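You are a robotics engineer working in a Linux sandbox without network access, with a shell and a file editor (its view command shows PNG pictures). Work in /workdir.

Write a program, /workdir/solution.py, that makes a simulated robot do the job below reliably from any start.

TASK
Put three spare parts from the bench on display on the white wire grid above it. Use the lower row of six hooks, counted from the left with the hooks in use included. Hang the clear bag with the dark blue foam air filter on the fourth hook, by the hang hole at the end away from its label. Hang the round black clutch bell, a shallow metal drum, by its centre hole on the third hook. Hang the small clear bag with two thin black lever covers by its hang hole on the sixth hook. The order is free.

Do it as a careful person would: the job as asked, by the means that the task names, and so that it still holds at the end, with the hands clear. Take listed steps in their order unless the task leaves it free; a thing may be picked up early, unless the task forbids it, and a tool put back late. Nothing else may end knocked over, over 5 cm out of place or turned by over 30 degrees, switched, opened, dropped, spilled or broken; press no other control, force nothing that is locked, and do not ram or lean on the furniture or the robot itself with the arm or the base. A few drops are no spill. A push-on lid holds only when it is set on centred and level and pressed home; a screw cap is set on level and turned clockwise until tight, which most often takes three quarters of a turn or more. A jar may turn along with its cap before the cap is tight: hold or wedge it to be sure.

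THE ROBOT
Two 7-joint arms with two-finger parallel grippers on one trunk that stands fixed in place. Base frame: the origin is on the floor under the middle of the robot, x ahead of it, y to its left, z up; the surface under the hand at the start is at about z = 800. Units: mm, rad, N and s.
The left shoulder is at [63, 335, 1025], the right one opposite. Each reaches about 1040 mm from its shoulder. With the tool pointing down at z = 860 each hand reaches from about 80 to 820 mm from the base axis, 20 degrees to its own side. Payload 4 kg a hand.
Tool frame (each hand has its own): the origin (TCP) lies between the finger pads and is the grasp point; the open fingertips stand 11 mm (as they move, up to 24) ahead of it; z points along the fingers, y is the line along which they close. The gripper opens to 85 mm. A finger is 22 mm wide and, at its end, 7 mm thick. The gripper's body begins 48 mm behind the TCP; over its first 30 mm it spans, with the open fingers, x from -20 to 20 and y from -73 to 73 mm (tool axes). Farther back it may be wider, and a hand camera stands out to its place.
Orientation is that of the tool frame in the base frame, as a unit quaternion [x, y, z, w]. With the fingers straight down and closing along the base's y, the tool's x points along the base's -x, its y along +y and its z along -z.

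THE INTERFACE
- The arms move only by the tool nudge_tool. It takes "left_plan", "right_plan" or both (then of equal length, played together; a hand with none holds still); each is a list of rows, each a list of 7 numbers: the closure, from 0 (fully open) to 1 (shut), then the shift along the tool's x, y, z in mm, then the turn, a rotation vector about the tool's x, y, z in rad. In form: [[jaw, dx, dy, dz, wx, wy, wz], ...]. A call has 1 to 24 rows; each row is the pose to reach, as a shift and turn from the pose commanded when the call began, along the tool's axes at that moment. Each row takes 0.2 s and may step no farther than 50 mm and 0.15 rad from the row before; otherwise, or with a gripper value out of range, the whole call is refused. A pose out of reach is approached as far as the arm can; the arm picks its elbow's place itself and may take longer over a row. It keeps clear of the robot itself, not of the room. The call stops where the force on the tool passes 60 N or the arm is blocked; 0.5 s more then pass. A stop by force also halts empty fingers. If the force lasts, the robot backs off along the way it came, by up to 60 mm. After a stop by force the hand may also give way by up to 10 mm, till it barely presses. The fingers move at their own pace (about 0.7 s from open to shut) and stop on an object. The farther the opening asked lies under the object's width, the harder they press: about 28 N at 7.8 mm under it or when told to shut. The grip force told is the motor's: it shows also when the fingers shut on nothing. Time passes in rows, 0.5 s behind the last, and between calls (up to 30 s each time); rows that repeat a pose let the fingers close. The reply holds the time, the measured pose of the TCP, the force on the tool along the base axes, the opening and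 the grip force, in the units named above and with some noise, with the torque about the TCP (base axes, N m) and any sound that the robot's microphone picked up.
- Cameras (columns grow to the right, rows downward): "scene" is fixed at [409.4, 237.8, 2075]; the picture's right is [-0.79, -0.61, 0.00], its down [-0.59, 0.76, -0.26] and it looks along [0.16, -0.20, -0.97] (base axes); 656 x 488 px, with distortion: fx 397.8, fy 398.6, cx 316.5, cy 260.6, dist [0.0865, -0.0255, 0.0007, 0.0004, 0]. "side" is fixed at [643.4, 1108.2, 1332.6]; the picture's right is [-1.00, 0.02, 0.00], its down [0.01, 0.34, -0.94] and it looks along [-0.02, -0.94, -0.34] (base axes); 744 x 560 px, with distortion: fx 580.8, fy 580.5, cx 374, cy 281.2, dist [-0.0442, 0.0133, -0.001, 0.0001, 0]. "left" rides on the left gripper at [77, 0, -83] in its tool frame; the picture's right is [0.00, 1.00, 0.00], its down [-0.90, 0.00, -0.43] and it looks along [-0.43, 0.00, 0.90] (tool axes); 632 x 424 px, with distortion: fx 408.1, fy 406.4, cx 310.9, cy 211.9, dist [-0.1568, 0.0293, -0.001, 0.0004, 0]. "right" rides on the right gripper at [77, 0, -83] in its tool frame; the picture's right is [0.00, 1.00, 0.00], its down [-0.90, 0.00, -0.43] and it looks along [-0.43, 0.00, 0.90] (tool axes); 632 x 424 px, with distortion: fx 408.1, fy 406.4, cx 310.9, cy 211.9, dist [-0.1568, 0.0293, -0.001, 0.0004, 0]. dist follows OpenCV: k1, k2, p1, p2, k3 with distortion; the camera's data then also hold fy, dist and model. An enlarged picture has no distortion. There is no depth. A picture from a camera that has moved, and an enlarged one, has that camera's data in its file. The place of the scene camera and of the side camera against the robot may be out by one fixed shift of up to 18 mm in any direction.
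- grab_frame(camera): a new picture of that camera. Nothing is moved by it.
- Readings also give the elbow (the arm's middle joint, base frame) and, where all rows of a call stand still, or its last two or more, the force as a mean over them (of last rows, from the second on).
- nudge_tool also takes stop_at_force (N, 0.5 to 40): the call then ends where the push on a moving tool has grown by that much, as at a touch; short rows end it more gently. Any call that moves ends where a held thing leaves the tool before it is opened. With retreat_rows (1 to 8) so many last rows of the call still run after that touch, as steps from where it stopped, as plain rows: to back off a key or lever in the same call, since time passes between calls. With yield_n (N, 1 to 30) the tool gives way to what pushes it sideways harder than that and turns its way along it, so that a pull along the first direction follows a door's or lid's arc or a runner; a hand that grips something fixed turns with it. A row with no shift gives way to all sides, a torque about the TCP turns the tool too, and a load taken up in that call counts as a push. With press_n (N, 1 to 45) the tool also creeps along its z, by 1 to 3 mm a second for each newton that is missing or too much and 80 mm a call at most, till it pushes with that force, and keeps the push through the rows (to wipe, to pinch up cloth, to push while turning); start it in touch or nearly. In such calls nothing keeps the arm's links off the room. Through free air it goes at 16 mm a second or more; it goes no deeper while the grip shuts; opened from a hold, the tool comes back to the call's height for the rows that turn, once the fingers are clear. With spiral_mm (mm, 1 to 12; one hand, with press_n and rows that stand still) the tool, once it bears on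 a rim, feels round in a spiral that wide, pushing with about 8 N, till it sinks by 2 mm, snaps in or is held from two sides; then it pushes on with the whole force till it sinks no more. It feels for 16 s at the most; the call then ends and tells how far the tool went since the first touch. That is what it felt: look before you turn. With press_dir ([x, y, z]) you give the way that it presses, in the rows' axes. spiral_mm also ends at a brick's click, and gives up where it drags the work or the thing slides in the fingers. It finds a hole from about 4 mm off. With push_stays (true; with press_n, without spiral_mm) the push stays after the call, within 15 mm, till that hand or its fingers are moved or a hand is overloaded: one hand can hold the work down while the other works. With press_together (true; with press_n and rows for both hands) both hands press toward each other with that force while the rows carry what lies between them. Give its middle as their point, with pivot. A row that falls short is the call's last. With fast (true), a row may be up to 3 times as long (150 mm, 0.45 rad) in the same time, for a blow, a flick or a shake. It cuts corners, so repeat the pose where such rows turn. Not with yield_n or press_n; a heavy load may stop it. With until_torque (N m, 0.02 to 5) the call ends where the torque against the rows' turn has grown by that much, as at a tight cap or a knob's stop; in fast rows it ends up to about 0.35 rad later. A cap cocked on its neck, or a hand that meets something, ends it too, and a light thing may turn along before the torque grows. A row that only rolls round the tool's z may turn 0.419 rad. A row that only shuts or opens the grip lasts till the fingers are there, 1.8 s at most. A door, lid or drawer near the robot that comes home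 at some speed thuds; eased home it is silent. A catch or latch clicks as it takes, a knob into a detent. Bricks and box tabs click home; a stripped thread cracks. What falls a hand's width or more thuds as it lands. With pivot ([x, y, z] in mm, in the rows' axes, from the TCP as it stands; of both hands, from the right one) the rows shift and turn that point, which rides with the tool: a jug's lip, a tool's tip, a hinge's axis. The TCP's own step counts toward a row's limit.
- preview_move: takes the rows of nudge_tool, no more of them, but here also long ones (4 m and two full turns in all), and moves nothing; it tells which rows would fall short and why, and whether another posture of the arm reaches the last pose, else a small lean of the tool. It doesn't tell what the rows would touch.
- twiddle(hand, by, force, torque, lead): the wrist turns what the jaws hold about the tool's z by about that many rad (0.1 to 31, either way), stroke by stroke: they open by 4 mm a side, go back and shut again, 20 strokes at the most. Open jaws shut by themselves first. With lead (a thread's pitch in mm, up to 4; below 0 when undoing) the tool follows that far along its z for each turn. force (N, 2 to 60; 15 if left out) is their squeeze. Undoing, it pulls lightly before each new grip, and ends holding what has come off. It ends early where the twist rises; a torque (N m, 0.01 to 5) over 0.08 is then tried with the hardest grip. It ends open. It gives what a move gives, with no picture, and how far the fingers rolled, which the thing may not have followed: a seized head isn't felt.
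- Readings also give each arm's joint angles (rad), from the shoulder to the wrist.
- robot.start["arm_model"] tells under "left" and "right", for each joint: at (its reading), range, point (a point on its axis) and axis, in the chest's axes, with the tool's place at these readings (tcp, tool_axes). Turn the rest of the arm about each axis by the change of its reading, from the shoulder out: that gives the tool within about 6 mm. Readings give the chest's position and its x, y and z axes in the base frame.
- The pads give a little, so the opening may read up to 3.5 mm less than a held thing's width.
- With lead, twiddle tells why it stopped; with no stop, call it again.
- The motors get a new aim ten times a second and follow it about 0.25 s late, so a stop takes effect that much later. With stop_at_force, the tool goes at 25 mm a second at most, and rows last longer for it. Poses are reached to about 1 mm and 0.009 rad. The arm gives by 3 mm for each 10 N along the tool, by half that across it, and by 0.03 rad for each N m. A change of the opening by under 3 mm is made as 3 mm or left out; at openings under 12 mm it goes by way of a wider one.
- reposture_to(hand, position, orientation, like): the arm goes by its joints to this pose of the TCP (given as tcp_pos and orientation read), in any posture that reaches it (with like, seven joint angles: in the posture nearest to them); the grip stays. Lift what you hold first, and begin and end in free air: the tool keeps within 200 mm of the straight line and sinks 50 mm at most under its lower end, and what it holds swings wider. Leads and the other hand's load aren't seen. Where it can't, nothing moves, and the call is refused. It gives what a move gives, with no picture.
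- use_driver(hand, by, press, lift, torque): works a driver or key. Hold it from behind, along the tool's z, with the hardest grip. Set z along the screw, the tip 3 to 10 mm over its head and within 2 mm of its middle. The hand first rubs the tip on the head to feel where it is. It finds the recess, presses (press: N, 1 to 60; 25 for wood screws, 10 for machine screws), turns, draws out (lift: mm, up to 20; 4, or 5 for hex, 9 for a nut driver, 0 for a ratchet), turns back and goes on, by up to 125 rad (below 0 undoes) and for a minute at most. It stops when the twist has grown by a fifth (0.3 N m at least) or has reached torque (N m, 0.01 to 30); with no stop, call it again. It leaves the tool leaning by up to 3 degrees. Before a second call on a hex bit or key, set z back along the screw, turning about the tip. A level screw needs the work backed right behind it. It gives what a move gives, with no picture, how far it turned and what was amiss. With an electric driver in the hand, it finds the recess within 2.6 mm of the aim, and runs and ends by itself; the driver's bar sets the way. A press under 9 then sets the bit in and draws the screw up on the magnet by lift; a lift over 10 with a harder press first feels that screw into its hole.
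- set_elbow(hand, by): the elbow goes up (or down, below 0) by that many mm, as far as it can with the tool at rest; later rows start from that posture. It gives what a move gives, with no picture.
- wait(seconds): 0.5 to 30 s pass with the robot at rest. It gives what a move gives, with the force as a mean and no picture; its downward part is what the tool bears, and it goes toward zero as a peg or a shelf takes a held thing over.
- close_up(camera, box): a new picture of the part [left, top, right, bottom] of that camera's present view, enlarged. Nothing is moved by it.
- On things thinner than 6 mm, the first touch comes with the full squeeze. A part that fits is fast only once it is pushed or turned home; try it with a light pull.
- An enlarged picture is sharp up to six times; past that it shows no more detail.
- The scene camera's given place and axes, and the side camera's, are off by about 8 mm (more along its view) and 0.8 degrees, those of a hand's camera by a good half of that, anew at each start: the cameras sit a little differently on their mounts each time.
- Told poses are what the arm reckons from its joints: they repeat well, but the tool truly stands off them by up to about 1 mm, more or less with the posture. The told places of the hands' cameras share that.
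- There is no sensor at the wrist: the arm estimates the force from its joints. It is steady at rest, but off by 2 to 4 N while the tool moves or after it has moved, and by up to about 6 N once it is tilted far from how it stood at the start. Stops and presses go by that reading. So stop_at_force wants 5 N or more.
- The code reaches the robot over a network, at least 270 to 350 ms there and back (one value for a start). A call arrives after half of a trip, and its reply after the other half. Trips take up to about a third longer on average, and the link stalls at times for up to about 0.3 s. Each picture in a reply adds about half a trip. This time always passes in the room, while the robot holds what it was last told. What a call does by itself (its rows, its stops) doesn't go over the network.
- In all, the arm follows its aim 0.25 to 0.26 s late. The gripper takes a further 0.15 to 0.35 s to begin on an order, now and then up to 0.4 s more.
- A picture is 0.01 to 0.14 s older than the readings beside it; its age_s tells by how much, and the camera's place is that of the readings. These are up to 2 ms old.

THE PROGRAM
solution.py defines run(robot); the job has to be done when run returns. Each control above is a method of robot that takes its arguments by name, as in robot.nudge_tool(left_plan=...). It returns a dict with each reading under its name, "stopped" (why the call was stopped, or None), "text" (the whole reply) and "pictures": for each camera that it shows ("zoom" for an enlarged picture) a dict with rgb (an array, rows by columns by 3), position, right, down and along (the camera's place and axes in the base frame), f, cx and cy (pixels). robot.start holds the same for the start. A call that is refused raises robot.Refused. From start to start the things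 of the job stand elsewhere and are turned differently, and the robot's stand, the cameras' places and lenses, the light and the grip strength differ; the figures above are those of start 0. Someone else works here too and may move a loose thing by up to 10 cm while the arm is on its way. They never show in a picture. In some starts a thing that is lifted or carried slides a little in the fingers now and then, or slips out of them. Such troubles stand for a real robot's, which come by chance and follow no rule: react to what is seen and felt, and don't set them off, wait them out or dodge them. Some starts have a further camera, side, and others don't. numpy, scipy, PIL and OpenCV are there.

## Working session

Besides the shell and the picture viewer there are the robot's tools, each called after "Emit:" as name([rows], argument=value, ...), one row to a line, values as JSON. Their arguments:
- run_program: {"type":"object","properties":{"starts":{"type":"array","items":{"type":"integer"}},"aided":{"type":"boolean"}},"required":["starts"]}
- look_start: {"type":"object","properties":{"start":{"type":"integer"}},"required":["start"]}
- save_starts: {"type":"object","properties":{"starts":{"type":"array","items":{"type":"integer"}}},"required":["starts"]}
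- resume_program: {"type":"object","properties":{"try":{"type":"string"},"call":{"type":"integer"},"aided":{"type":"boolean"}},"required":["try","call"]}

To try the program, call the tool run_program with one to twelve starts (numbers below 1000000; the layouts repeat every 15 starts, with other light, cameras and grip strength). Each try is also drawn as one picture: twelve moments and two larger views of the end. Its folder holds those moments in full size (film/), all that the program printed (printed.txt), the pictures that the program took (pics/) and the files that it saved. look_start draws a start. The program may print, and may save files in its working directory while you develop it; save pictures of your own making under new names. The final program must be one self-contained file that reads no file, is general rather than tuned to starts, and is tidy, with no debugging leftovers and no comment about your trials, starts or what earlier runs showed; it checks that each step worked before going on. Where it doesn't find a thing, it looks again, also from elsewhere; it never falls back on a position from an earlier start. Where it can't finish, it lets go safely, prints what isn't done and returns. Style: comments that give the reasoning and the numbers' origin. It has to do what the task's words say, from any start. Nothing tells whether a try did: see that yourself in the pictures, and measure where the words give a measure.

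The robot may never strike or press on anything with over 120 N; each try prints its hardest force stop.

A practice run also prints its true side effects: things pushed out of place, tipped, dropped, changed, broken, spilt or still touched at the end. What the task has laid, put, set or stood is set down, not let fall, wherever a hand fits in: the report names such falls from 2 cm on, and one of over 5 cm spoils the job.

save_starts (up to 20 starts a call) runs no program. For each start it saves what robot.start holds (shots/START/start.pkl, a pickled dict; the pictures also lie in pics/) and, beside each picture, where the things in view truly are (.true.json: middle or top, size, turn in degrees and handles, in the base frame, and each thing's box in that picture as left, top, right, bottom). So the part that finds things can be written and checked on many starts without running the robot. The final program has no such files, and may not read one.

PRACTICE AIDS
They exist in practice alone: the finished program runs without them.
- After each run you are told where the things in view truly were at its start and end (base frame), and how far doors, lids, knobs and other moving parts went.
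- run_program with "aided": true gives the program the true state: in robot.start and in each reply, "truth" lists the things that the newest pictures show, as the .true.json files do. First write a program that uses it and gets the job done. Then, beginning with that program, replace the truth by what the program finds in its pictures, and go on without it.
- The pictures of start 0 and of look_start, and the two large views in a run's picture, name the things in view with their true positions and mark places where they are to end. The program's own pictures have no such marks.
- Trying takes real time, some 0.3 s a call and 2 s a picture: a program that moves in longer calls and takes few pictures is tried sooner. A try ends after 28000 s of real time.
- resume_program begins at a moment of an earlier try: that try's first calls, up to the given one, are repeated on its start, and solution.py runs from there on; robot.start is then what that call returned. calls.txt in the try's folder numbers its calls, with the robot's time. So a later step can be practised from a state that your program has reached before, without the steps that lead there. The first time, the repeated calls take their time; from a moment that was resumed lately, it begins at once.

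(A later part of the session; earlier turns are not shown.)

```bash
cd /workdir; cat src/50_arm.py src/60_job.py
```

```text
# ------------------------------------------------------------------ the arms

# The TCP's height for looking down at a part, and for turning with one in the hand.
HOVER = BENCH + 190


def turning_place(target):
    """The pose, drawn back and up so that the hand can swing between hanging down and level.

    By the arm model a bag's corner then dips by up to 120 mm and swings out by up to 280.
    """
    x, y, z = target[:3, 3]
    return pose([min(x, 560), y, max(z, HOVER)], target[:3, :3])


class Arm:
    """One arm with its gripper and camera."""

    # From shoulder to wrist the stretched arm is 734 mm; the wrist lies 310 mm behind the TCP.
    REACH, HAND = 715.0, 310.0

    def __init__(self, robot, side):
        self.robot, self.side = robot, side
        self.sign = 1 if side == "left" else -1
        self.shoulder = np.array([63.0, 335.0 * self.sign, 1025.0])
        self.closure = 0.0
        self.note(robot.start)
        # Rows count from the commanded pose. Counting from the measured one would double the error.
        self.aim = self.pose
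        self.first_picture = robot.start["pictures"][side]
        self.mount = self.told_mount = inv(self.pose) @ told_pose(self.first_picture)
        self.offsets = []

    def note(self, reply):
        axes = Rotation.from_quat(reply[self.side + "_orientation"]).as_matrix()
        self.pose = pose(reply[self.side + "_tcp_pos"], axes)
        self.opening = reply[self.side + "_width"]

    def arrive(self, reply, target):
        """Take in the reply to a move. Returns why the arm stopped short of the target, or None."""
        self.note(reply)
        distance, angle = gap(self.pose, target)
        # Free poses are reached to about 1 mm and 0.009 rad.
        stopped = reply["stopped"] or ("it fell short" if distance > 4 or angle > 0.04 else None)
        self.aim = self.pose if stopped else target
        return stopped

    def view_of(self, picture):
        tool = told_pose(picture) @ inv(self.told_mount)
        # From pose to pose the camera's told place is truer than the tool's, but it stands off by
        # up to 2 mm. That changes with the posture, so the mean since the last long move is taken out.
        self.offsets.append(self.pose[:3, 3] - tool[:3, 3])
        tool = pose(np.mean(self.offsets, axis=0)) @ tool
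        return View(picture, tool @ self.mount, tool, self.opening)

    def look(self):
        return self.view_of(self.robot.grab_frame(camera=self.side)["pictures"][self.side])

    def look_closely(self, points, margin=25):
        """An enlarged picture round some points."""
        view = View(self.first_picture, self.pose @ self.mount)
        pixels = view.project(points)
        low, high = pixels.min(axis=0) - margin, pixels.max(axis=0) + margin
        half = min(np.max((high - low) / view.size), 1) * view.size / 2
        middle = np.clip((low + high) / 2, half, view.size - half)
        box = [int(round(value)) for value in (*(middle - half), *(middle + half))]
        return self.view_of(self.robot.close_up(camera=self.side, box=box)["pictures"]["zoom"])

    def play(self, poses, **options):
        """Go through the poses, one a row. Returns why the arm stopped short, or None."""
        # 20 rows of at most 0.14 rad stay under half a turn, where a rotation vector is unique.
        for first in range(0, len(poses), 20):
            batch = poses[first:first + 20]
            steps = [inv(self.aim) @ target for target in batch]
            rows = [[self.closure, *step[:3, 3].tolist(), *rotvec_of(step).tolist()] for step in steps]
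            stopped = self.arrive(self.robot.nudge_tool(**{self.side + "_plan": rows}, **options), batch[-1])
            if stopped:
                return stopped
        return None

    def move(self, *targets, step=35.0, **options):
        """Go straight to each target in turn, by at most `step` mm a row."""
        poses = [self.aim]
        for target in targets:
            start = poses[-1]
            distance, angle = gap(start, target)
            count = max(1, math.ceil(distance / step), math.ceil(angle / min(0.12, step / 100)))
            spin = rotvec_of(inv(start) @ target)
            poses += [pose(start[:3, 3] + (target[:3, 3] - start[:3, 3]) * share,
                           start[:3, :3] @ turn(spin * share)) for share in np.arange(1, count + 1) / count]
        return self.play(poses[1:], **options)

    def grip(self, opening):
        self.closure = float(np.clip(1 - opening / 85, 0, 1))
        self.play([self.aim] * 2)

    def holds(self):
        """Whether something is between the fingers, once they have had time to shut."""
        if self.closure < 1:
            return False
        self.grip(0)
        return self.opening > 5

    def wrist(self, target):
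        """The wrist's place from the shoulder."""
        return place(target, -self.HAND * Z) - self.shoulder

    def within_reach(self, target):
        """The pose, drawn level toward the shoulder if the arm would fall short of it."""
        wrist = self.wrist(target)
        share = math.sqrt(max(self.REACH ** 2 - wrist[2] ** 2, 0)) / np.linalg.norm(wrist[:2])
        return pose(min(share - 1, 0) * wrist * [1, 1, 0]) @ target

    def bearing(self, target):
        x, y, _ = self.wrist(target)
        return math.atan2(y, x)

    def points_down(self):
        return self.pose[2, 2] < -math.cos(25 * DEG)

    def reposture(self, target, like):
        """Long ways go by the joints: along rows the posture drifts, even into joint limits."""
        try:
            reply = self.robot.reposture_to(
                hand=self.side, position=target[:3, 3].tolist(), like=[float(q) for q in like],
                orientation=Rotation.from_matrix(target[:3, :3]).as_quat().tolist())
        except self.robot.Refused:
            return self.move(target)
        self.offsets = []
        return self.arrive(reply, target)

    def over_bench(self, target):
        """Go to a pose with the fingers down, elbow up and the last joint taking the heading."""
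        bearing = self.bearing(target)
        roll = np.clip(wrap(heading_of(target) - bearing), -2.9, 2.9)
        like = [-self.sign * bearing, 0.5, 0, 1.5, 0, 1.1, -self.sign * roll]
        if not self.points_down() and gap(target, turning_place(target))[0] > 50:
            self.reposture(turning_place(target), like)
        return self.reposture(target, like)

    def before_grid(self, target):
        """Go to a pose that faces the wall with the elbow swung out, so that the wrist stays bent."""
        clear, stopped = self.within_reach(turning_place(self.aim)), None
        if self.points_down() and gap(self.aim, clear)[0] > 5:
            stopped = self.move(clear, step=20)
        like = [-self.sign * self.bearing(target) - 0.6, 0.7, -1.0, 1.7, -1.2, -0.9, 1.7]
        return stopped or self.reposture(target, like)

    def park(self):
        """Out to the arm's own side, clear of the other arm and of the work."""
        return self.over_bench(pose([380, 480 * self.sign, 1100], attitude(0)))
def find_camera(arm):
    """Calibrate the hand's camera, before a second background if the fingers hardly show."""
    arm.mount, share = calibrate(arm.first_picture, arm.told_mount)
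    if share < 0.7:
        arm.park()
        arm.mount, share = calibrate(arm.look().picture, arm.told_mount)
    if share < 0.5:
        raise Trouble(f"the {arm.side} camera could not be calibrated")


# ------------------------------------------------------------------ finding the hooks

# The hand's pitch for carrying and for letting go: nearly level, so that the part is upright.
UPRIGHT = 87 * DEG
HOOK = Hook()


def facing_tip(bend, pitch, tip_in_tool):
    """The pose of the raised hand that has the hook's tip at the given place in the tool's frame."""
    axes = attitude(0, pitch)
    return pose(bend + TIP - axes @ np.array(tip_in_tool, float), axes)


def stand_off(bend):
    """Where the hand waits before a hook; even the long bag swings clear of everything there."""
    return pose(bend + TIP + [-170, 0, 15], attitude(0, UPRIGHT))


def survey_row(arms, free):
    """Rough places of the six hooks, from pictures taken along the wall."""
    views = []
    # Steps unlike the hooks' pitch, and two heights, keep different hooks from lining up.
    for places in ([(520, 1190), (410, 1240), (300, 1190), (190, 1240), (80, 1190)],
                   [(570, 1260), (465, 1170), (355, 1260), (245, 1170), (135, 1260)]):
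        for arm, shift in ((arms["left"], 0), (arms["right"], -440)):
            for y, z in places:
                arm.before_grid(pose([700, y + shift, z], attitude(0, 78 * DEG)))
                views.append(arm.look())
            arm.park()
        bends = find_row(views, free)
        if bends is not None:
            return bends
    raise Trouble("the row of hooks was not found")


def measure_hook(arm, part, rough):
    """The bend of a hook, measured in the posture in which the part will meet it.

    The arm's own error of up to 2 mm changes with the posture; this way it cancels.
    """
    for sideways in (1.0, 0.7):
        arm.before_grid(stand_off(rough))
        views = []
        for tip in ([45, 80 * sideways, 110], [45, -80 * sideways, 110]):
            arm.move(facing_tip(rough, part.meet, tip))
            views.append(arm.look_closely(rough + [TIP - 35 * X, 70 * X], margin=40))
        where = HOOK.best_shift(views, pose(rough), twists(x=(-36, 36, 2), y=(-6, 6, 1), z=(-6, 6, 1)), 1.2)
        bend, views = where[:3, 3], []
        for tip in ([50, 55 * sideways, 50], [15, 0, 60], [50, -55 * sideways, 50], [58, 0, 40]):
            arm.move(facing_tip(bend, part.meet, tip))
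            views.append(arm.look_closely(bend + [TIP, 0 * X, 35 * X]))
        where = HOOK.best_shift(views, where, twists(x=(-4, 4, 0.5), y=(-3, 3, 0.5), z=(-3, 3, 0.5)), 0.6)
        where, share = HOOK.fit(views, where, [2, 2, 2, 0.003, 0.003, 0.005], (8, 6, 5))
        arm.move(stand_off(bend))
        if share > 0.47:
            return where[:3, 3]
    raise Trouble("its hook was not seen clearly")


# ------------------------------------------------------------------ picking a part up

def grasp_pose(part, where, height):
    """The hand straight over the grasp, with the camera toward the hole and the TCP at `height`."""
    x, y, _ = place(where, part.grasp * X)
    heading = heading_of(where) if len(part.headings) > 1 else 0.0
    return pose([x, y, height], attitude(heading))


def spot(arm, part):
    """The part's pose if it lies in the camera's present view, else None."""
    view = arm.look()
    results = [part.fit_lying(view, guess) for guess in part.candidates(view)]
    results = [(where, share) for where, share in results
               if share > 0.5 and part.in_view(view, where) and part.has_colour(view, where)]
    for where, _ in sorted(results, key=lambda result: -result[1])[:2]:
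        close = arm.look_closely(place(where, part.extent))
        where, share = part.fit_lying(close, where)
        if share > 0.6:
            return where
    return None


def search(arm, part, hint):
    """Look for the part where it was last, then all over the arm's side of the bench."""
    # A picture takes in about 300 by 600 mm; the later spots lie between the first four.
    spots = [(600, 280), (400, 280), (400, -50), (600, -50),
             (500, 480), (500, 120), (750, 280), (750, 0), (330, 120), (330, 480)]
    spots = [(x, y * arm.sign) for x, y in spots]
    for x, y in ([] if hint is None else [hint[:2]]) + spots:
        # Raised by 15 degrees, the camera has the spot in the clear part of its view.
        arm.over_bench(arm.within_reach(pose([x, y, 1130], attitude(0, 15 * DEG))))
        where = spot(arm, part)
        if where is not None:
            return where
    raise Trouble("it was not found on the bench")


def still_there(arm, part, where):
    """The refined pose, provided that the part still lies as it did."""
    view = arm.look()
    where = part.best_shift([view], where, twists(x=(-4, 4, 1), y=(-4, 4, 1)), 1.5)
    where, share = part.fit([view], where, [2, 2, 2, 0.02, 0.02, 0.03], (6, 4, 3))
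    if share < SURE:
        raise Trouble("it no longer lay under the hand")
    return where


def hover_over(arm, part, where):
    """Bring the hand over the part till two looks agree, since it may be moved meanwhile."""
    for _ in range(5):
        arm.over_bench(arm.within_reach(grasp_pose(part, where, HOVER)))
        before, where = where, spot(arm, part)
        if where is None:
            break
        distance, angle = gap(grasp_pose(part, before, 0), grasp_pose(part, where, 0))
        if distance < 25 and angle < 0.5:
            return where
    raise Trouble("it was no longer where it had been seen")


def check_grip(arm, part):
    if abs(arm.opening - part.width) > 4:
        raise Trouble("it was not in the fingers")


def see_in_hand(arm, part, held):
    """The part's present pose in the hand."""
    for _ in range(2):
        view = arm.look()
        check_grip(arm, part)
        where, share = part.fit_held(view, view.tool @ held)
        if share > SURE:
            return inv(view.tool) @ where
    raise Trouble("it was not seen clearly in the hand")


def pick(arm, part, where):
    """Grasp the part and lift it. Returns its pose in the hand."""
    arm.closure = 1 - part.gape / 85
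    # The fingertips stop 25 mm over the top of the part for a last look.
    if arm.move(grasp_pose(part, where, where[2, 3] + part.rest + 25 + fingertip(part.gape))):
        raise Trouble("the hand did not get to it")
    where = still_there(arm, part, where)
    # The grip is only as deep as the bag's seam lets it be, so the depth is felt, not reckoned.
    touch = where[2, 3] + part.floor + fingertip(part.gape)
    arm.move(grasp_pose(part, where, touch + 22), step=15)
    touched = arm.move(grasp_pose(part, where, touch - 14), step=8, stop_at_force=6)
    if not touched or arm.pose[2, 3] > touch + 6:
        raise Trouble("the fingers did not get down beside it")
    where = still_there(arm, part, where)
    # The tips swing forward as they shut.
    arm.move(pose(Z * (fingertip(part.width) - fingertip(part.gape) + part.spare)) @ arm.aim)
    arm.grip(0)
    check_grip(arm, part)
    # The pads centre the part and set it square.
    along = place(inv(arm.pose), where[:3, 3])[0]
    held = pose([along, 0, fingertip(part.width) + part.floor + max(part.spare, 0)], attitude(0))
    arm.move(arm.within_reach(pose(Z * 75) @ arm.aim), step=20)
    lifted = see_in_hand(arm, part, held)
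    # The grip is only 7 to 14 mm deep. A part that has sunk in it is better set down than carried.
    if lifted[2, 3] > held[2, 3] + 3:
        raise Trouble("it slid toward the fingertips")
    return lifted


def let_go(arm, part, where):
    """Free the hand after a setback. What it still holds is first set down where it came from."""
    if arm.holds():
        if arm.pose[2, 3] > BENCH + 120:
            arm.over_bench(arm.within_reach(grasp_pose(part, where, HOVER)))
        arm.move(grasp_pose(part, where, BENCH + 15), step=8, stop_at_force=6)
    arm.grip(part.gape)
    if arm.pose[2, 3] < HOVER:
        arm.move(arm.within_reach(pose(Z * (HOVER - arm.aim[2, 3])) @ arm.aim))
    arm.grip(85)


# ------------------------------------------------------------------ hanging a part up

# The hole is led this far past the bend, well onto the level wire.
DEPTH = 34.0


def threaded(part, bend, depth):
    """The part's pose with its hole `depth` mm past the bend, the wire amid its bore."""
    axes = turn(-Y * np.interp(depth, [0, 22], [part.meet, UPRIGHT]))
    up, _, out = (WIRE @ axes).T
    within = up[np.abs(out + depth) <= part.bore]
    height = (within.min() + within.max()) / 2 if len(within) else up[0]
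    return pose(bend + axes @ ([height, 0, -depth] - part.hole), axes)


def hand_for(part, bend, held, depth):
    """The hand that has the hole on the wire at that depth. Of the part's turn only the pitch is undone."""
    target = threaded(part, bend, depth)
    pivot = math.atan2(held[2, 0], held[0, 0])
    axes = target[:3, :3] @ attitude(0) @ turn(Y * pivot)
    return pose(place(target, part.hole) - axes @ place(held, part.hole), axes)


def wire_in_hole(part, where, bend):
    """How far the wire passes beside the hole's middle, and how far its tip has come through."""
    wire = place(inv(where), bend + WIRE) - part.hole
    return np.linalg.norm(wire, axis=1).min(), wire[0, 2] + part.bore


def line_up(arm, part, bend, held, depth):
    """Bring the hole before the tip, anew whenever the part has slid on the way."""
    for _ in range(4):
        arm.move(hand_for(part, bend, held, depth), step=15)
        before, held = held, see_in_hand(arm, part, held)
        if np.linalg.norm(place(before, part.hole) - place(held, part.hole)) < 2.5:
            break
    return held


def thread(arm, part, bend, held):
    """Lead the hole over the hook's tip as far as the bend. Returns the part's pose in the hand."""
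    clear = -np.linalg.norm(TIP) - part.bore - 10
    depths = np.arange(clear + 3, 0.1, 1.5)
    arm.move(hand_for(part, bend, held, clear - 20))
    # After a miss it is aimed alike once more, as the part may have slid; then round about.
    for up, aside in ((0, 0), (0, 0), (-2, 0), (2, 0), (0, -2), (0, 2)):
        aimed = bend + attitude(0, part.meet) @ [up, aside, 0]
        held = line_up(arm, part, aimed, held, clear)
        way = [hand_for(part, aimed, held, depth) for depth in depths]
        arm.move(*way, step=4, stop_at_force=8)
        reached = np.argmin([gap(arm.pose, step)[0] for step in way])
        held = see_in_hand(arm, part, held)
        beside, through = wire_in_hole(part, arm.pose @ held, aimed)
        if beside < part.play + 1.5 and through > 6:
            return aimed, held
        arm.move(*way[reached::-1], step=4)
    raise Trouble("its hole did not go over the hook")


def hang(arm, part, bend, held):
    """Carry the part to its hook and leave it there."""
    if arm.before_grid(stand_off(bend)):
        raise Trouble("it did not get to the grid")
    bend, held = thread(arm, part, bend, see_in_hand(arm, part, held))
    way = [hand_for(part, bend, held, depth) for depth in np.arange(2, DEPTH + 1, 2)]
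    # The part is set down on the wire before the fingers open.
    arm.move(*way, pose(-part.play * Z) @ way[-1], step=5, stop_at_force=12)
    # Opened wider, the fingers would catch the inside of the bell as they leave.
    arm.grip(part.width + 14)


def back_off(arm):
    arm.move(arm.aim @ pose(-30 * Z), step=8)


def hangs(arm, part, bend):
    """Whether the part is seen to hang on the wire by its hole."""
    for tip in ([50, 0, 130], [20, 0, 190]):
        arm.move(facing_tip(bend, 70 * DEG, tip))
        arm.grip(85)
        view = arm.look()
        where = pose(bend + DEPTH * X - part.play * Z, turn(-Y * 90 * DEG)) @ pose(-part.hole)
        shifts = twists(x=(-4, 4, 2), y=(-8, 8, 2), z=(-30, 40, 5), rz=(-4 * DEG, 4 * DEG, 2 * DEG))
        where = part.best_shift([view], where, shifts, 2.5)
        where, share = part.fit([view], where, [3, 3, 10, 0.1, 0.1, 0.05])
        if share > 0.55 and wire_in_hole(part, where, bend)[0] < part.play + 5:
            return True
    return False


def display(arm, part, rough):
    """Get one part from the bench onto its hook, starting over after each setback."""
    bend = hint = None
    for _ in range(15):
        if bend is None:
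            bend = measure_hook(arm, part, rough)
        where = search(arm, part, hint)
        try:
            where = hover_over(arm, part, where)
            hang(arm, part, bend, pick(arm, part, where))
        except Trouble as trouble:
            print(f"{part.name}: {trouble}")
        hint = arm.pose[:3, 3]
        if np.linalg.norm(hint - bend) < 130:
            back_off(arm)
            # Even a part that slipped out may have been on the wire by then.
            hung = not arm.holds() and hangs(arm, part, bend)
            arm.move(stand_off(bend))
            if hung:
                return
            bend = None
        let_go(arm, part, where)
    raise Trouble("it kept getting away")


def take_turn(arm, part, row):
    """Display a part and clear the arm away. Returns whether the part hangs."""
    try:
        display(arm, part, row[part.hook - 1])
        print(f"{part.name}: seen hanging on hook {part.hook}")
        return True
    except Trouble as trouble:
        print(f"{part.name}: {trouble}")
        return False
    finally:
        arm.park()


def run(robot):
    arms = {side: Arm(robot, side) for side in ("left", "right")}
    parts = [Filter(), Bell(), Covers()]
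    try:
        for arm in arms.values():
            find_camera(arm)
        arms["right"].park()
        row = survey_row(arms, [part.hook for part in parts])
        # A part that fails gets a second turn, when the others are no longer in its way.
        for _ in range(2):
            parts = [part for part in parts if not take_turn(arms[part.side], part, row)]
    except Trouble as trouble:
        print(trouble)
    for part in parts:
        print(f"NOT DONE: {part.name} is not on hook {part.hook}")
```

```bash
cd /workdir; cat src/40_hooks.py src/45_parts.py; cat dev/dbg.py dev/mk.sh dev/lg.sh dev/stats.py dev/use.py; ls dev runs
```

```text
# ------------------------------------------------------------------ the hooks

# A hook as measured in close pictures. Its frame lies in the bend, with x along the level
# wire toward the wall. The stub rises to a small ball at TIP.
WIRE_RADIUS, WIRE_LENGTH = 1.7, 100.0
TIP = np.array([-9.55, 0.0, 9.2])
WIRE = np.vstack([np.linspace(TIP, 0 * X, 28), np.linspace(0 * X, WIRE_LENGTH * X, 201)])
# The six hooks of a row sit on every third 50 mm mesh of the grid.
HOOK_PITCH, HOOKS_IN_ROW = 150.0, 6


def creaminess(view, blur):
    """The hooks are as bright as the wall and the grid, but a little more yellow."""
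    red, green, blue = cv2.split(cv2.GaussianBlur(view.rgb, (0, 0), blur) + 1)
    return np.log((red + green) / (2 * blue))


class Hook(Shape):
    solids = [np.vstack([ball(0, WIRE_RADIUS), ball(WIRE_LENGTH * X, WIRE_RADIUS)]),
              np.vstack([ball(0, WIRE_RADIUS), ball(TIP, WIRE_RADIUS)]), ball(TIP, 1.85)]
    # Its borders are mostly darker than the wall, but brighter than the shadows on it.
    either_way, tolerance = True, 0.5

    def outline(self, eye):
        """Only the front, so that the stub has its weight against the wire."""
        outline = joint_outline(self.solids, eye, spacing=0.7)
        return outline.only(outline.points[:, 0] < 25)

    def shade(self, view, blur):
        # The step in creaminess is about 0.04; this brings it to the size of the parts' contrast.
        return -10 * creaminess(view, blur)


def wire_evidence(views, xs, ys, zs):
    """For each height, depth and side, how much a level wire seems to begin there."""
    total, seen = np.zeros((2, len(zs), len(xs), len(ys)), np.float32)
    wire = np.arange(xs[0], xs[-1] + WIRE_LENGTH, xs[1] - xs[0])
    length, aside = len(wire) - len(xs), round(5 / (ys[1] - ys[0]))
    for view in views:
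        cream = creaminess(view, 1.0)
        for k, z in enumerate(zs):
            flat, inside = view.flatten(cream, pose(z * Z), wire, ys)
            # A wire is creamier than what lies 5 mm to either side. The cap keeps print from winning.
            ridge = flat - np.maximum(np.roll(flat, aside, axis=1), np.roll(flat, -aside, axis=1))
            sums = np.cumsum(np.clip(ridge, -0.01, 0.025), axis=0)
            whole = inside[:-length] & inside[length:]
            total[k] += whole * (sums[length:] - sums[:-length]) / length
            seen[k] += whole
    return total / np.maximum(seen, 3)


def goods_under(views, bend):
    """Whether something coloured or dark hangs in front of the white wall under this place."""
    plane = pose(bend + WIRE_LENGTH * 0.7 * X, turn(-Y * 90 * DEG))
    shares = []
    for view in sorted(views, key=lambda view: abs(view.eye[1] - bend[1]))[:3]:
        colour = np.log(cv2.GaussianBlur(view.rgb, (0, 0), 1.5) + 10)
        wall = np.median(colour[:view.size[1] // 2], axis=(0, 1))
        flat, inside = view.flatten(colour - wall, plane, np.arange(-70, -15, 2), np.arange(-25, 26, 2))
        # Shadows on the wall darken it by up to 0.5 and tint it by up to 0.1.
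        tinted = np.ptp(flat, axis=2) > 0.13
        shares.append(np.mean(inside & (tinted | (flat.mean(axis=2) < -0.8))))
    return np.median(shares) > 0.35


def find_row(views, free):
    """Rough places of the lower row's bends, from the left, or None if the count does not come out.

    The wires give the line and the phase of the row. Along it, a hook counts where its wire
    shows or where goods hang, which may hide the wire. The hooks numbered `free` must be bare.
    """
    xs, ys, zs = np.arange(820, 1100, 8.0), np.arange(-675, 825, 1.5), np.arange(1000, 1280, 2.0)
    evidence = maximum_filter(wire_evidence(views, xs, ys, zs), size=(3, 1, 3))
    teeth = evidence.reshape(len(zs), len(xs), -1, round(HOOK_PITCH / (ys[1] - ys[0])))
    k, i, phase = np.unravel_index(np.maximum(teeth, 0).sum(axis=2).argmax(), teeth[:, :, 0].shape)
    bends = [np.array([xs[i], y, zs[k]]) for y in ys[phase::teeth.shape[3]][::-1]]
    # A bare wire scores 0.007 to 0.018; wall, grid and shadows stay under 0.002.
    wires = teeth[k, i, ::-1, phase] > 0.0035
    goods = np.array([goods_under(views, bend) for bend in bends])
    rows = [bends[first:first + HOOKS_IN_ROW] for first in range(len(bends) - HOOKS_IN_ROW + 1)
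            if (wires | goods)[first:first + HOOKS_IN_ROW].all()
            and all((wires & ~goods)[first + number - 1] for number in free)]
    return rows[0] if len(rows) == 1 else None


# ------------------------------------------------------------------ the parts

BENCH = 800.0
# From close by an outline matches to over 0.8 in its place, and to under 0.7 out of it.
SURE = 0.73


def corners(half_length, half_width):
    return np.array([[x, y, 0] for x in (-half_length, half_length) for y in (-half_width, half_width)])


class Part(Shape):
    """A part's frame lies in its middle, z up as it lies on the bench, x toward a bag's hang hole.

    All sizes were measured in close pictures. The bags keep their shape and their holes
    hardly show, so a bag's pose is read from the dark goods in it.
    """

    name, hook, side = "", 0, ""
    rest = 8.0              # height of the frame above the bench
    rim = 0.0               # height of the outline in the frame
    hole = np.zeros(3)      # middle of the hole
    bore = 1.0              # half its length
    play = 2.0              # half its width, less the wire's radius
    floor = 1.2             # height of what the fingertips come down on
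    spare = -0.5            # what the tips keep from it once they are shut
    extent = np.zeros(3)    # corners of all that is looked at
    core = (0.0, 0.0)       # x and y of a corner well inside the dark area
    grasp = 0.0             # x of the grasp
    width = 0.0             # what the opening reads on it
    gape = 85.0             # opening on the way down
    # The pitch at which it meets its hook. A bag's grip is only 7 mm deep, and the nearer upright
    # it is, the less of that a slide uses up. At 80 degrees the stub still has 1 mm of play.
    meet = 80 * DEG
    headings = np.arange(0, 180, 4) * DEG

    def rightness(self, view, where):
        """What speaks for this way round, apart from the outline."""
        return 0.0

    def colour_fits(self, red, green, blue):
        """Black. Each colour is given as a share of the bench's, which takes out the light's cast."""
        return (red < 0.65) & (green > 0.85 * red) & (green < 1.45 * red)

    def candidates(self, view, count=3):
        """The poses on the bench at which the picture has most of the outline."""
        step, depth, margin = 2.5, 3.5, 36
        span = 1.1 * (view.eye[2] - BENCH) + margin * step
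        middle = view.eye + view.camera[:3, 2] * (view.eye[2] - BENCH) / -view.camera[2, 2]
        xs, ys = (np.arange(middle[k] - span, middle[k] + span, step) for k in (0, 1))
        shade = self.shade(view, max(1.5 * view.scale_at(middle), 0.7))
        flat, inside = view.flatten(shade, pose((BENCH + self.rest + self.rim) * Z), xs, ys)
        outline = self.outline(3000 * Z)
        outline = outline.only(np.linspace(0, len(outline.points) - 1, 44).astype(int))
        rows, columns = np.array(flat.shape) - 2 * margin
        scores = np.zeros((len(self.headings), rows, columns), np.float32)
        for score, heading in zip(scores, self.headings):
            outer, inner = (np.rint((outline.points + side * outline.bright) @ turn(Z * heading).T / step)
                            .astype(int)[:, :2] + margin for side in (depth, -depth))
            for (a, b), (c, d) in zip(outer, inner):
                score += capped(flat[a:a + rows, b:b + columns] - flat[c:c + rows, d:d + columns])
        best = scores.max(axis=0) * inside[margin:-margin, margin:-margin] / len(outline.points)
        best, found = cv2.GaussianBlur(best, (0, 0), 0.7), []
        # A whole outline scores 0.4.
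        while len(found) < count and best.max() > 0.2:
            i, j = np.unravel_index(best.argmax(), best.shape)
            found.append(pose([xs[i + margin], ys[j + margin], BENCH + self.rest],
                              turn(Z * self.headings[scores[:, i, j].argmax()])))
            cv2.circle(best, (int(j), int(i)), 8, 0, -1)
        return found

    def in_view(self, view, where):
        """Whether most of the outline is in the picture and clear of the fingers."""
        whole = self.outline(place(inv(where), view.eye))
        return len(self.visible(view, where).points) > 0.7 * len(whole.points)

    def has_colour(self, view, where):
        """Whether six patches of it have the right colour, save one that may glint."""
        patch = twists(x=(-3, 3, 1.5), y=(-3, 3, 1.5))[:, :3]
        centres = np.array([[[x * self.core[0], y * self.core[1], 0]] for x in (-1, 0, 1) for y in (-1, 1)])
        pixels = view.project(place(where, centres + patch))
        colours = [np.median(sample(channel, pixels), axis=1) / np.percentile(channel, 70)
                   for channel in cv2.split(view.rgb + 3)]
        return self.colour_fits(*colours).sum() >= 5

    def fit_lying(self, view, guess):
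        """The pose near the guess, the right way round, and the share of the outline met."""
        results = []
        for half_turn in (0, math.pi)[:min(2, len(self.headings))]:
            where = guess @ pose(axes=turn(Z * half_turn))
            shifts = twists(x=(-6, 6, 1.5), y=(-4.5, 4.5, 1.5), rz=(-3 * DEG, 3 * DEG, 1.5 * DEG))
            where = self.best_shift([view], where, shifts, depth=2.0)
            where, share = self.fit([view], where, [3, 3, 3, 0.02, 0.02, 0.05], (6, 4, 3, 2))
            results.append((share + self.rightness(view, where), share, where))
        _, share, where = max(results, key=lambda result: result[0])
        return where, share

    def fit_held(self, view, guess):
        """The pose near the guess for a part that may have slid between the pads and pivoted on them."""
        results = []
        wide = twists(x=(-24, 8, 2), z=(-12, 8, 2), ry=(-16 * DEG, 16 * DEG, 4 * DEG))
        fine = twists(x=(-3, 3, 0.75), z=(-5, 5, 1), ry=(-6 * DEG, 6 * DEG, 2 * DEG))
        for where in (guess, self.best_shift([view], guess, wide, 1.5)):
            where = self.best_shift([view], where, fine, 0.6)
            results.append(self.fit([view], where, [3, 1, 3, 0.02, 0.08, 0.03], (4, 3, 2)))
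        return max(results, key=lambda result: result[1])


class Filter(Part):
    name, hook, side = "the bag with the air filter", 4, "left"
    solids = [rounded_box([2, 0, 0], [65.9, 39.95, 7.55], 6.7)]
    rest, hole, extent, core = 8.4, np.array([98.5, 0, 0]), corners(100, 45), (45, 20)
    # As near the middle as leaves the hole, and with it the hook, in the camera's view.
    grasp, width = 28.0, 80.0

    def rightness(self, view, where):
        """The white and blue label lies beyond the foam at the end away from the hole."""
        red, _, blue = cv2.split(view.rgb + 10)
        blueness = np.log(blue / red)
        ends = [view.flatten(blueness, where, sign * np.arange(76, 97), np.arange(-38, 39)) for sign in (-1, 1)]
        # An end that is out of the picture counts as midway between wood and label.
        label, hole = (np.median(flat[inside]) if inside.mean() > 0.3 else np.median(blueness) + 0.2
                       for flat, inside in ends)
        return 3 * (label - hole)

    def colour_fits(self, red, green, blue):
        """Dark blue: green is up to 1.3 times red in the foam, and over 1.6 in the ink pad and the tray."""
        return (blue > 1.45 * green) & (green < 1.47 * red)


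class Covers(Part):
    name, hook, side = "the bag of lever covers", 6, "right"
    # The covers taper away from the hole, which tells the way round.
    solids = [rod(y, [(47.5, 8.0), (-42, 6.85), (-44.3, 6.05), (-46.6, 3.7)]) for y in (-12, 12)]
    hole, extent, core = np.array([60.6, 0, 0]), corners(55, 25), (28, 12)
    width, gape = 40.0, 52.0


class Bell(Part):
    name, hook, side = "the clutch bell", 3, "left"
    rest, rim, extent, core = 12.0, 12.0, corners(45, 45), (22, 18)
    # It is held by its hub, with both fingers in the drum: the bore then lies free between them.
    hole, bore, play, floor = np.array([0, 0, -3.0]), 9.0, 4.5, -9.0
    # The hub sits 4 mm off the pads' middle, on the side that will be up, which leaves room to slide.
    grasp, width, gape, spare = -4.0, 21.3, 42.0, 1.0
    # The long bore must lean about halfway between the stub (44 degrees) and the level wire.
    meet = 65 * DEG
    headings = np.zeros(1)

    def outline(self, eye):
        """The inner border of the rim, where the black inside meets the brighter edge."""
        cos, sin = circle(120)
        outward = np.column_stack([cos, sin, 0 * cos])
        return Outline(42.17 * outward + self.rim * Z, np.cross(Z, outward), outward)

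    def fit_held(self, view, guess):
        return Part.fit_held(BellBeforeWall(), view, guess)


class BellBeforeWall(Bell):
    def sharp(self, view):
        """Bright tones are pressed together, or the rim's outer border, 1.3 mm off, would win."""
        return view.warm / (view.warm + 15)

    def shade(self, view, blur):
        return cv2.GaussianBlur(self.sharp(view), (0, 0), blur)



# ---- development only
import pickle, builtins, time, functools, traceback
_n=[0]; _log=open('log.txt','w'); _last={}; _stack=[]
np.set_printoptions(linewidth=250,suppress=True,precision=1)
def log(*a): print(' '*len(_stack)+' '.join(str(x) for x in a),file=_log,flush=True)
def P(m): return f"{m[:3,3]}{rotvec_of(m)/DEG}"
def show(x):
    if isinstance(x,np.ndarray) and x.shape==(4,4): return P(x)
    if isinstance(x,(tuple,list)): return '('+', '.join(show(y) for y in x)+')'
    if isinstance(x,(float,np.floating)): return f'{x:.3g}'
    return str(x)
def truth(part):
    k={'Filter':'air','Covers':'lever','Bell':'clutch'}[type(part).__name__]
    t=[x for x in _last.get('truth') or [] if x['name'].startswith(k)]
    return t[0] if t else None
_note=Arm.note
def note(self,r): _note(self,r); _last.update(r)
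Arm.note=note
_vo=Arm.view_of
def view_of(self,p):
    v=_vo(self,p); _n[0]+=1; name=f"v{_n[0]:03d}_{_stack[0] if _stack else ''}_{_stack[-1] if _stack else ''}"
    q={k:x for k,x in p.items() if k!='rgb'}; q['png']=cv2.imencode('.jpg',np.asarray(p['rgb'])[...,::-1],[1,97,cv2.IMWRITE_JPEG_SAMPLING_FACTOR,cv2.IMWRITE_JPEG_SAMPLING_FACTOR_444])[1]
    pickle.dump(dict(picture=q,camera=v.camera,tool=v.tool,opening=v.opening,read={k:x for k,x in _last.items() if k not in('pictures','text')}),open(name+'.pkl','wb'))
    log('pic',name); return v
Arm.view_of=view_of
_arr=Arm.arrive
def arrive(self,r,t):
    s=_arr(self,r,t); log('.',self.side[0],'t',r['t'],t[:3,3],'e',self.pose[:3,3]-t[:3,3],'F',r[self.side+'_ft_force'],'w',self.opening,'q',' '.join(f'{q:.2f}' for q in r[self.side+'_joint angles']),(s or '')[:75],[l for l in r['text'].split('\n') if 'sound' in l or 'hear' in l] or ''); return s
Arm.arrive=arrive
_mv=Arm.move
def move(self,*a,**k):
    import sys
    if sys._getframe(1).f_code.co_name=='reposture': log('REFUSED',P(self.aim),P(a[0]))
    return _mv(self,*a,**k)
Arm.move=move
def traced(name):
    f=globals()[name]
    def g(*a,**k):
        part=[x for x in a if isinstance(x,Part)]
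        _stack.append(type(part[0]).__name__ if part and not _stack else name); t0=time.process_time()
        try: r=f(*a,**k)
        except Exception as e:
            log('EXC',name,repr(e)); raise
        finally: _stack.pop()
        extra=''
        if part and truth(part[0]):
            t=truth(part[0]); extra=f"TRUE {t['centre']} yaw {t['yaw']+90} tilt {t.get('tilt')}"
            if name=='see_in_hand': extra=f"TRUE in hand {place(inv(a[0].pose),t['centre'])} tilt {t.get('tilt')}"
        if name=='see_in_hand' and r is not None: extra=f"hole {place(r,part[0].hole)} turn {rotvec_of(pose(axes=attitude(0))@r)/DEG} "+extra; log('=',name,r[:3,3],extra)
        else: log('=',name,show(r),extra,f'cpu {time.process_time()-t0:.1f}')
        return r
    globals()[name]=g
for _f in 'calibrate find_row survey_row measure_hook spot search still_there hover_over pick see_in_hand wire_in_hole thread let_go hang hangs display'.split(): traced(_f)
_fit=Shape.fit
def fit(self,views,guess,*a,**k):
    r=_fit(self,views,guess,*a,**k); log('fit',type(self).__name__,P(r[0]),f'share {r[1]:.2f}','moved',P(inv(guess)@r[0])); return r
Shape.fit=fit
cd /workdir && cat src/*.py dev/dbg.py > solution.py && python3 -c "import ast;ast.parse(open('solution.py').read())"
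# usage: lg.sh run  -> condensed log
grep -v "pic v\|^ *fit \|calibrate" /workdir/runs/$1/log.txt | awk '/^ *\. /{ if ($0 ~ /stopped|sound|hear/) print; next} {print}' | cut -c1-${2:-200}
import re,sys,glob,numpy as np
np.set_printoptions(linewidth=220,suppress=True,precision=1)
for pat in sys.argv[1:]:
  for d in sorted(glob.glob(f'/workdir/runs/{pat}'),key=lambda s:int(s.split('start')[1])):
    out=[];part=None;cur=None;fit=None
    for l in open(d+'/log.txt'):
        m=re.search(r'pic v\d+_(\w+?)_(\w+)',l)
        if m:
            if m[1]!=part and m[1] in('Filter','Bell','Covers'): part=m[1]; cur=dict(n=part[0],holes=[],thr=[],exc=[],ms=1,q6=9,F=0); out.append(cur)
        if not cur: continue
        m=re.search(r'fit (\w+) .*share (\S+)',l)
        if m:
            fit=float(m[2]) if m[1]=='Hook' or fit is None else max(fit,float(m[2]))
            if m[1]=='Hook': cur.setdefault('hook',[]).append(fit)
        if ' pic ' in l: fit=None
        if re.search(r'= (see_in_hand|still_there|hangs True|spot \[)',l) and fit is not None: cur['ms']=min(cur['ms'],fit)
        m=re.search(r'= see_in_hand \[(.*?)\]',l)
        if m:
            h=np.array(m[1].split(),float)[[0,2]]
            if not cur['holes'] or np.abs(h-cur['holes'][-1]).max()>1: cur['holes'].append(h)
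        m=re.search(r'^   = wire_in_hole \((\S+), (\S+)\)',l)
        if m: cur['thr'].append(f'{float(m[1]):.1f}/{float(m[2]):.0f}')
        m=re.search(r'F \[(.*?)\] w \S+ q ((?:\S+ ){7})',l)
        if m: cur['q6']=min(cur['q6'],abs(float(m[2].split()[5]))); cur['F']=max(cur['F'],np.linalg.norm(np.array(m[1].split(','),float)))
        if 'left the tool' in l: m=re.search(r'\[(.*?)\] e \[(.*?)\]',l); cur['exc'].append('DROP'+str((np.array(m[1].split(),float)+np.array(m[2].split(),float)).round()))
        elif 'stopped' in l and float(re.search(r't \S+ \[(.*?)\]',l)[1].split()[2])>900: cur['exc'].append('STOP'+re.search(r'e (\[.*?\])',l)[1])
        if 'EXC still' in l: cur['exc'].append('moved')
        if 'REFUSED' in l: cur['exc'].append('REFUSED')
        if 'EXC pick' in l and 'slid' in l: cur['exc'].append('slid')
        if 'EXC see_in' in l and 'clearly' in l: cur['exc'].append('unclear')
        if 'EXC thread' in l and 'over the hook' in l: cur['exc'].append('MISS')
    print(d.split('/')[-1][4:],' | '.join(f"{c['n']} h{','.join(map(str,c.get('hook',[])))} s{c['ms']} q{c['q6']} F{c['F']:.0f} {''.join(map(str,c['holes']))} {' '.join(c['thr'])} {' '.join(c['exc'])}".replace('  ',' ') for c in out))
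import glob, os, sys, time
exec(''.join(open(f).read() for f in sorted(glob.glob('/workdir/src/[1-4]*.py'))))
sys.path.insert(0,"/workdir/dev")
from vis import load, pk, montage, save, stretch
import pickle, json
np.set_printoptions(linewidth=200,suppress=True,precision=2)
def toolpose(r,h): return pose(r[h+'_tcp_pos'],Rotation.from_quat(r[h+'_orientation']).as_matrix())
NOM=pose([76.6,0,-83.1],Rotation.from_matrix(np.array([[0,1,0],[-.9037,0,-.4282],[-.4282,0,.9037]]).T).as_matrix())
_c={}
def mount(run,h):
    if (run,h) not in _c:
        ps=[p for p in pk(f'{run}/x*.pkl') if 'dist' in p and np.linalg.norm(p['position']-p['read'][h+'_tcp_pos'])<135 and p['rgb'].shape[0]==424]
        ms=np.array([inv(toolpose(p['read'],h))@told_pose(p) for p in ps])
        told=pose(np.median(ms[:,:3,3],0),Rotation.from_matrix(ms[:,:3,:3]).mean().as_matrix())
        _c[run,h]=told,calibrate(load(f'{run}/pics/000_{h}.png'),told)[0]
    return _c[run,h]
def views(run,name,h):
    out=[]; told,true=mount(run,h)
    for p in pk(f'{run}/x*_{name}.pkl'):
        v=View(p,told_pose(p)@inv(told)@true); v.tool=told_pose(p)@inv(told); v.read=p['read']; v.opening=p['read'][h+'_width']; out.append(v)
    return out
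def u8(a): return np.clip(a,0,255).astype(np.uint8)
def tpose(t): return pose(t['centre'],turn(Z*(t['yaw']+90)*DEG))
def tr(r,name): return [x for x in r['truth'] if x['name'].startswith(name)][0]
def dots(v,pts,S=2,col=(255,0,0),im=None,r=1):
    if im is None: im=cv2.resize(u8(v.rgb),None,fx=S,fy=S,interpolation=cv2.INTER_CUBIC)
    for u in np.reshape(pts,(-1,2)): cv2.circle(im,tuple(int(k) for k in (u+.5)*S),r,col,-1)
    return im
def vs(pattern):
    out=[]
    for f in sorted(glob.glob('/workdir/runs/'+pattern+'.pkl')):
        d=pickle.load(open(f,'rb'))
        if 'png' in d['picture']: d['picture']['rgb']=cv2.imdecode(d['picture']['png'],1)[...,::-1]
        v=View(d['picture'],d['camera']); v.tool=d['tool']; v.opening=d['opening']; v.read=d['read']; v.file=f[14:]; out.append(v)
    return out
def in_tool(v):
    w=View(v.picture,inv(v.tool)@v.camera); w.tool=np.eye(4); w.opening=v.opening; w.file=v.file; w.read=v.read; return w
dev:
ba.py
cal006.pkl
dbg.py
evalshare.py
evalspot.py
exp1.py
exp2.py
exp3.py
exp4.py
fing.py
fk.py
hookshape.py
lg.sh
lib0.py
lib1.py
mk.sh
shape.py
shares.py
stats.py
sub.py
use.py
vis.py

runs:
002_start1
003_start0
004_start0
005_start0
006_start0
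006_start3
006_start6
006_start8
007_start0
007_start6
008_start0
009_start6
010_start6
012_start0
012_start1
012_start6
013_start10
013_start11
013_start12
013_start13
013_start14
013_start2
013_start3
013_start4
013_start5
013_start7
013_start8
013_start9
014_start11
014_start12
014_start15
014_start17
014_start21
014_start22
014_start23
014_start26
014_start27
014_start3
015_start105
015_start106
015_start107
015_start108
015_start109
015_start110
015_start111
015_start112
015_start113
015_start114
015_start115
015_start116
016_start105
017_start112
018_start105
019_start112
020_start105
021_start6
022_start105
022_start112
022_start117
022_start118
022_start119
022_start120
022_start121
022_start122
022_start123
022_start124
022_start27
022_start3
```

View /workdir/start0/pics/000_scene.png

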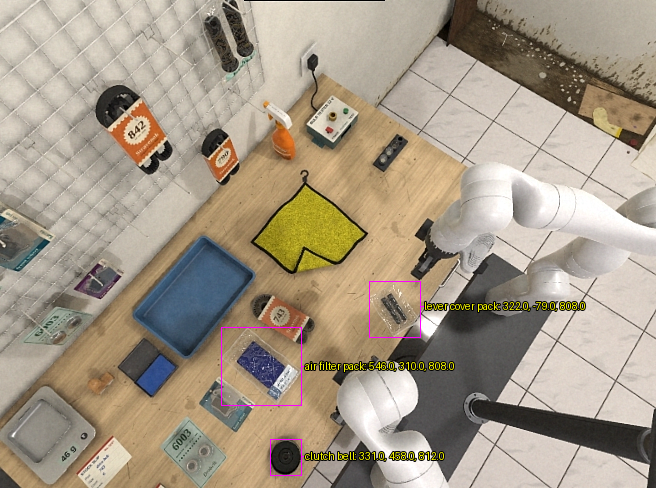

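```bash
cd /workdir; python3 dev/stats.py '013_*' '014_*' '015_*' '022_*' | sed -E 's/ h[0-9.,]* s[0-9.]+ q[0-9.]+ F[0-9]+//g' | cut -c1-260
```

```text
start2 F [-28.  13.8] 0.6/14  | B [-0.4 15.2] 1.4/21 DROP[402. 407. 902.] | C [-0.1 23.7] 0.7/13 
start3 F [-27.5 15.4] 1.1/13  | B [-0.5 15.5][-6.1 19.1] 1.5/20  | C [-3.8 26.6] 0.4/13 DROP[572. -93. 933.] DROP[ 592. -149. 902.] DROP[ 618. -269. 901.] DROP[ 623. -340. 899.]
start4 F [-27.8 13.8] 0.9/14  | B [-0.7 15.7] 2.5/21  | C [ 0. 23.6] 0.4/13 
start5 F [-28.3 13.9] 0.4/14  | B [ 0. 16.] 1.7/21 moved | C [-0.4 23.7] 0.9/14 
start7 F [-28.1 13.6][-30.5 15.1] 1.0/13 moved DROP[492. 311. 896.] | B [-0.2 15.8] 1.7/20  | C [-0.5 23.4] 0.3/14 
start8 F [-28.  13.7] 0.7/13  | B [-0.8 15. ] 1.7/21  | C [-0.3 23.7] 0.6/13 
start9 F [-28.6 13.7] 0.6/13  | B [-0.2 15.6] 1.6/21  | C [ 0.5 23.5] 0.3/13 
start10 F [-28.6 14. ] 0.8/13 moved | B [ 0.1 16.6] 1.8/20  | C [-1.1 23.2] 0.3/14 
start11 F [-31.3 17.4] 0.3/13  | B [-0.5 16.3] 1.9/21 moved | C [-6.4 28.2] 0.2/14 
start12 F [-28.  13.9][-37.  20.1] 0.2/13  | B [-1.5 15.3][-2.9 15.9] 1.1/21 moved | C [-2.5 25.8] 0.3/13 
start13 F [-28.9 13.8] 0.6/13  | B [-1.7 15.8] 1.5/20  | C [-0.2 23.4] 0.4/13 
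start14 F [-28.4 13.8] 0.9/13 moved | B [ 0.1 15.8] 1.1/20  | C [-0.4 24. ] 0.3/13 
start3 F [-27.5 14. ] 1.3/11  | B [ 4.2 16.4] 1.4/22 DROP[301. 364. 895.] DROP[450. 302. 986.] DROP[412. 321. 894.] DROP[414. 319. 904.] | C [-1.7 27. ] 0.2/11 
start11 F [-35.5 17.4] 0.7/12  | B [-1.5 24.5] 2.6/19  | C [-0.2 23.7][-7.6 24.8] 0.4/12 
start12 F [-33.6 14.5][-38.8 15.5] 0.2/13  | B [ 4.3 16.3] 2.0/21  | C [-4.1 24. ] 2.0/11 
start15 F [-28.  13.7] 1.0/12  | B [ 4. 15.3] 1.8/21 moved | C [ 0.2 23.5] 0.5/11 
start17 F [-28.  13.8] 0.7/11  | B [ 4.4 16.8] 1.0/21  | C [-0.3 23.5] 1.3/11 
start21 F [-28.5 13.6] 0.8/11  | B [ 3.2 15.2] 1.9/21  | C [-0.2 23.9] 1.8/12 
start22 F [-30.5 14.4] 0.9/12  | B [-2.3 17.4][-7.2 19.3] 1.0/22  | C [-1.9 26. ] 1.4/11 
start23 F [-28.2 13.9][-31.8 15.2] 3.1/14  | B [ 3.4 16.4][-0.8 18. ] 3.1/20  | C [-5. 27.9] 0.9/12 DROP[479. -61. 891.]
start26 F [-27.5 13.8] 0.7/12 moved | B [ 4.3 15.5] 1.6/21  | C [-0.3 23.8] 0.4/12 
start27 F [-35.7 14.9] 0.8/12 DROP[559. 360. 895.] DROP[570. 358. 896.] | B [ 4.5 15.4] 0.6/21  | C [-4.3 25.9] 1.3/12 
start105 F [-30.8 14.2] 0.3/12  | B  DROP[328. 458. 900.] DROP[ 587. 315. 1056.] | C [-2.7 25. ] 0.3/11  | B  
start106 F [-27.6 14. ] 0.7/11  | B [ 3.7 15.7] 2.3/22  | C [-0.4 23.9] 1.2/12 
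start107 F [-28.6 14.8] 0.3/12 moved DROP[657. 424. 885.] | B [ 4. 16.5] 1.2/19  | C [-4.5 24.2] 0.9/12 
start108 F [-27.2 14.1] 0.8/11 moved | B [ 3.9 16.6] 1.9/21  | C [ 0.1 23.6] 0.6/12 
start109 F [-28.2 13.8] 0.9/13 unclear | B [ 3.6 15.7] 1.0/20  | C [ 0. 23.8] 0.4/13 
start110 F [-28.6 13.9] 0.4/12  | B [ 3.7 15.8] 2.0/20  | C [-0.7 23.6] 1.9/11 
start111 F [-28.4 13.7] 0.8/11  | B [ 3.2 15.2] 2.0/21  | C [ 0.4 23.8] 0.9/10 
start112 F [-28.9 16. ] 0.5/12  | B [ 2.5 16.1] 1.1/20 DROP[ 587. 316. 1055.] | C [-0.7 23.6][-5. 24.3] 0.5/11 
start113 F [-27.5 14. ] 1.9/11  | B [ 4.2 15.4] 1.8/20  | C [ 0.2 23.7] 0.8/12 
start114 F [-28.1 13.7] 0.3/12  | B [ 3.7 15.6] 1.4/21  | C [-8.7 28.1] 0.4/11 
start115 F [-28.3 13.9][-32.8 14.3] 0.7/12  | B [ 3.5 15.6] 2.4/19  | C [-0.5 23.7] 2.5/13 
start116 F [-28.6 13.7] 0.5/12 moved | B [ 3.9 15.7] 3.8/20  | C [-0.8 23.6] 1.1/12 
start3 F [-27.5 17.7][-27.8 14. ][-30.1 16.7] 0.4/12 slid moved REFUSED | B [ 4.4 16.3] 1.2/21  | C [-0.2 23.2][-3.7 28.4][-5.5 29. ][-8.1 29.6][-9.3 29.9][-5.4 28.5][-6.9 29. ][-5.5 28.5][-7.3 29.1][-5.2 28.3][-5.5 30.8] unclear DROP[505. 102. 961.] slid slid
start27 F [-28.1 13.6] 0.5/12  | B [ 4.1 23.2][ 3.4 15.7][-1.1 19. ] 1.5/21 moved slid | C [-0.6 23.5][-7.7 24.2] 0.4/12 
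start105 F [-28.5 13.9] 0.7/12 REFUSED | B [ 4.3 16.2][-3.2 19.3] 0.9/21  | C [-0.6 23.7][-5.2 25.9] 2.9/13 REFUSED
start112 F [-27.7 18.1][-27.9 13.9][-29.4 18.1] 0.5/12 slid REFUSED | B [ 4.4 16.4][-0.9 17.9] 1.1/20  | C [-0.8 23.4][-6.1 28.1] DROP[ 871. -226. 1090.] REFUSED
start117 F [-27.7 13.8] 0.4/11  | B [ 4.1 16.2] 1.6/20  | C [-0.2 23.6] 0.6/11 
start118 F [-28.4 14. ] 0.2/12  | B [ 4.1 17.1] 1.8/21  | C [-0.7 23.5] 0.5/13 
start119 F [-27.9 13.8] 1.1/11  | B [ 4.6 15.9] 2.0/21  | C [ 0.1 23.7] 1.1/12 REFUSED
start120 F [-27.8 20.6][-27.7 13.8][-27.6 16.8][-31.7 17.7] 0.6/12 slid | B [ 4.8 16.2] 1.8/21  | C [-0.1 23.6][-0.2 26.7] 0.6/12 
start121 F [-28.  13.8][-30.7 14.5] 2.2/12 DROP[565. 265. 977.] REFUSED | B [ 4.1 16.3] 0.9/21  | C [-0.5 23.6] DROP[ 744. -73. 1108.]
start122 F [-27.9 13.7] 0.2/12 DROP[653. 360. 896.] | B [ 4.5 16.1] 1.8/20  | C [ 0.4 23.5][ 0.2 26.4] 0.4/12 
start123 F [-27.8 14. ][-27.7 15.5] 0.8/10 moved REFUSED | B [ 4.1 15.9][ 2.6 20.2] 1.6/21 DROP[302. 364. 896.] | C [-0.7 24.5] 0.3/11 
start124 F [-28.4 13.9] 0.5/11 moved | B [ 4.4 25.6][ 3.8 15.4][-1.6 19.8][-6.4 19. ] 1.8/20 slid | C [-0.5 23.5] 0.3/11 
```

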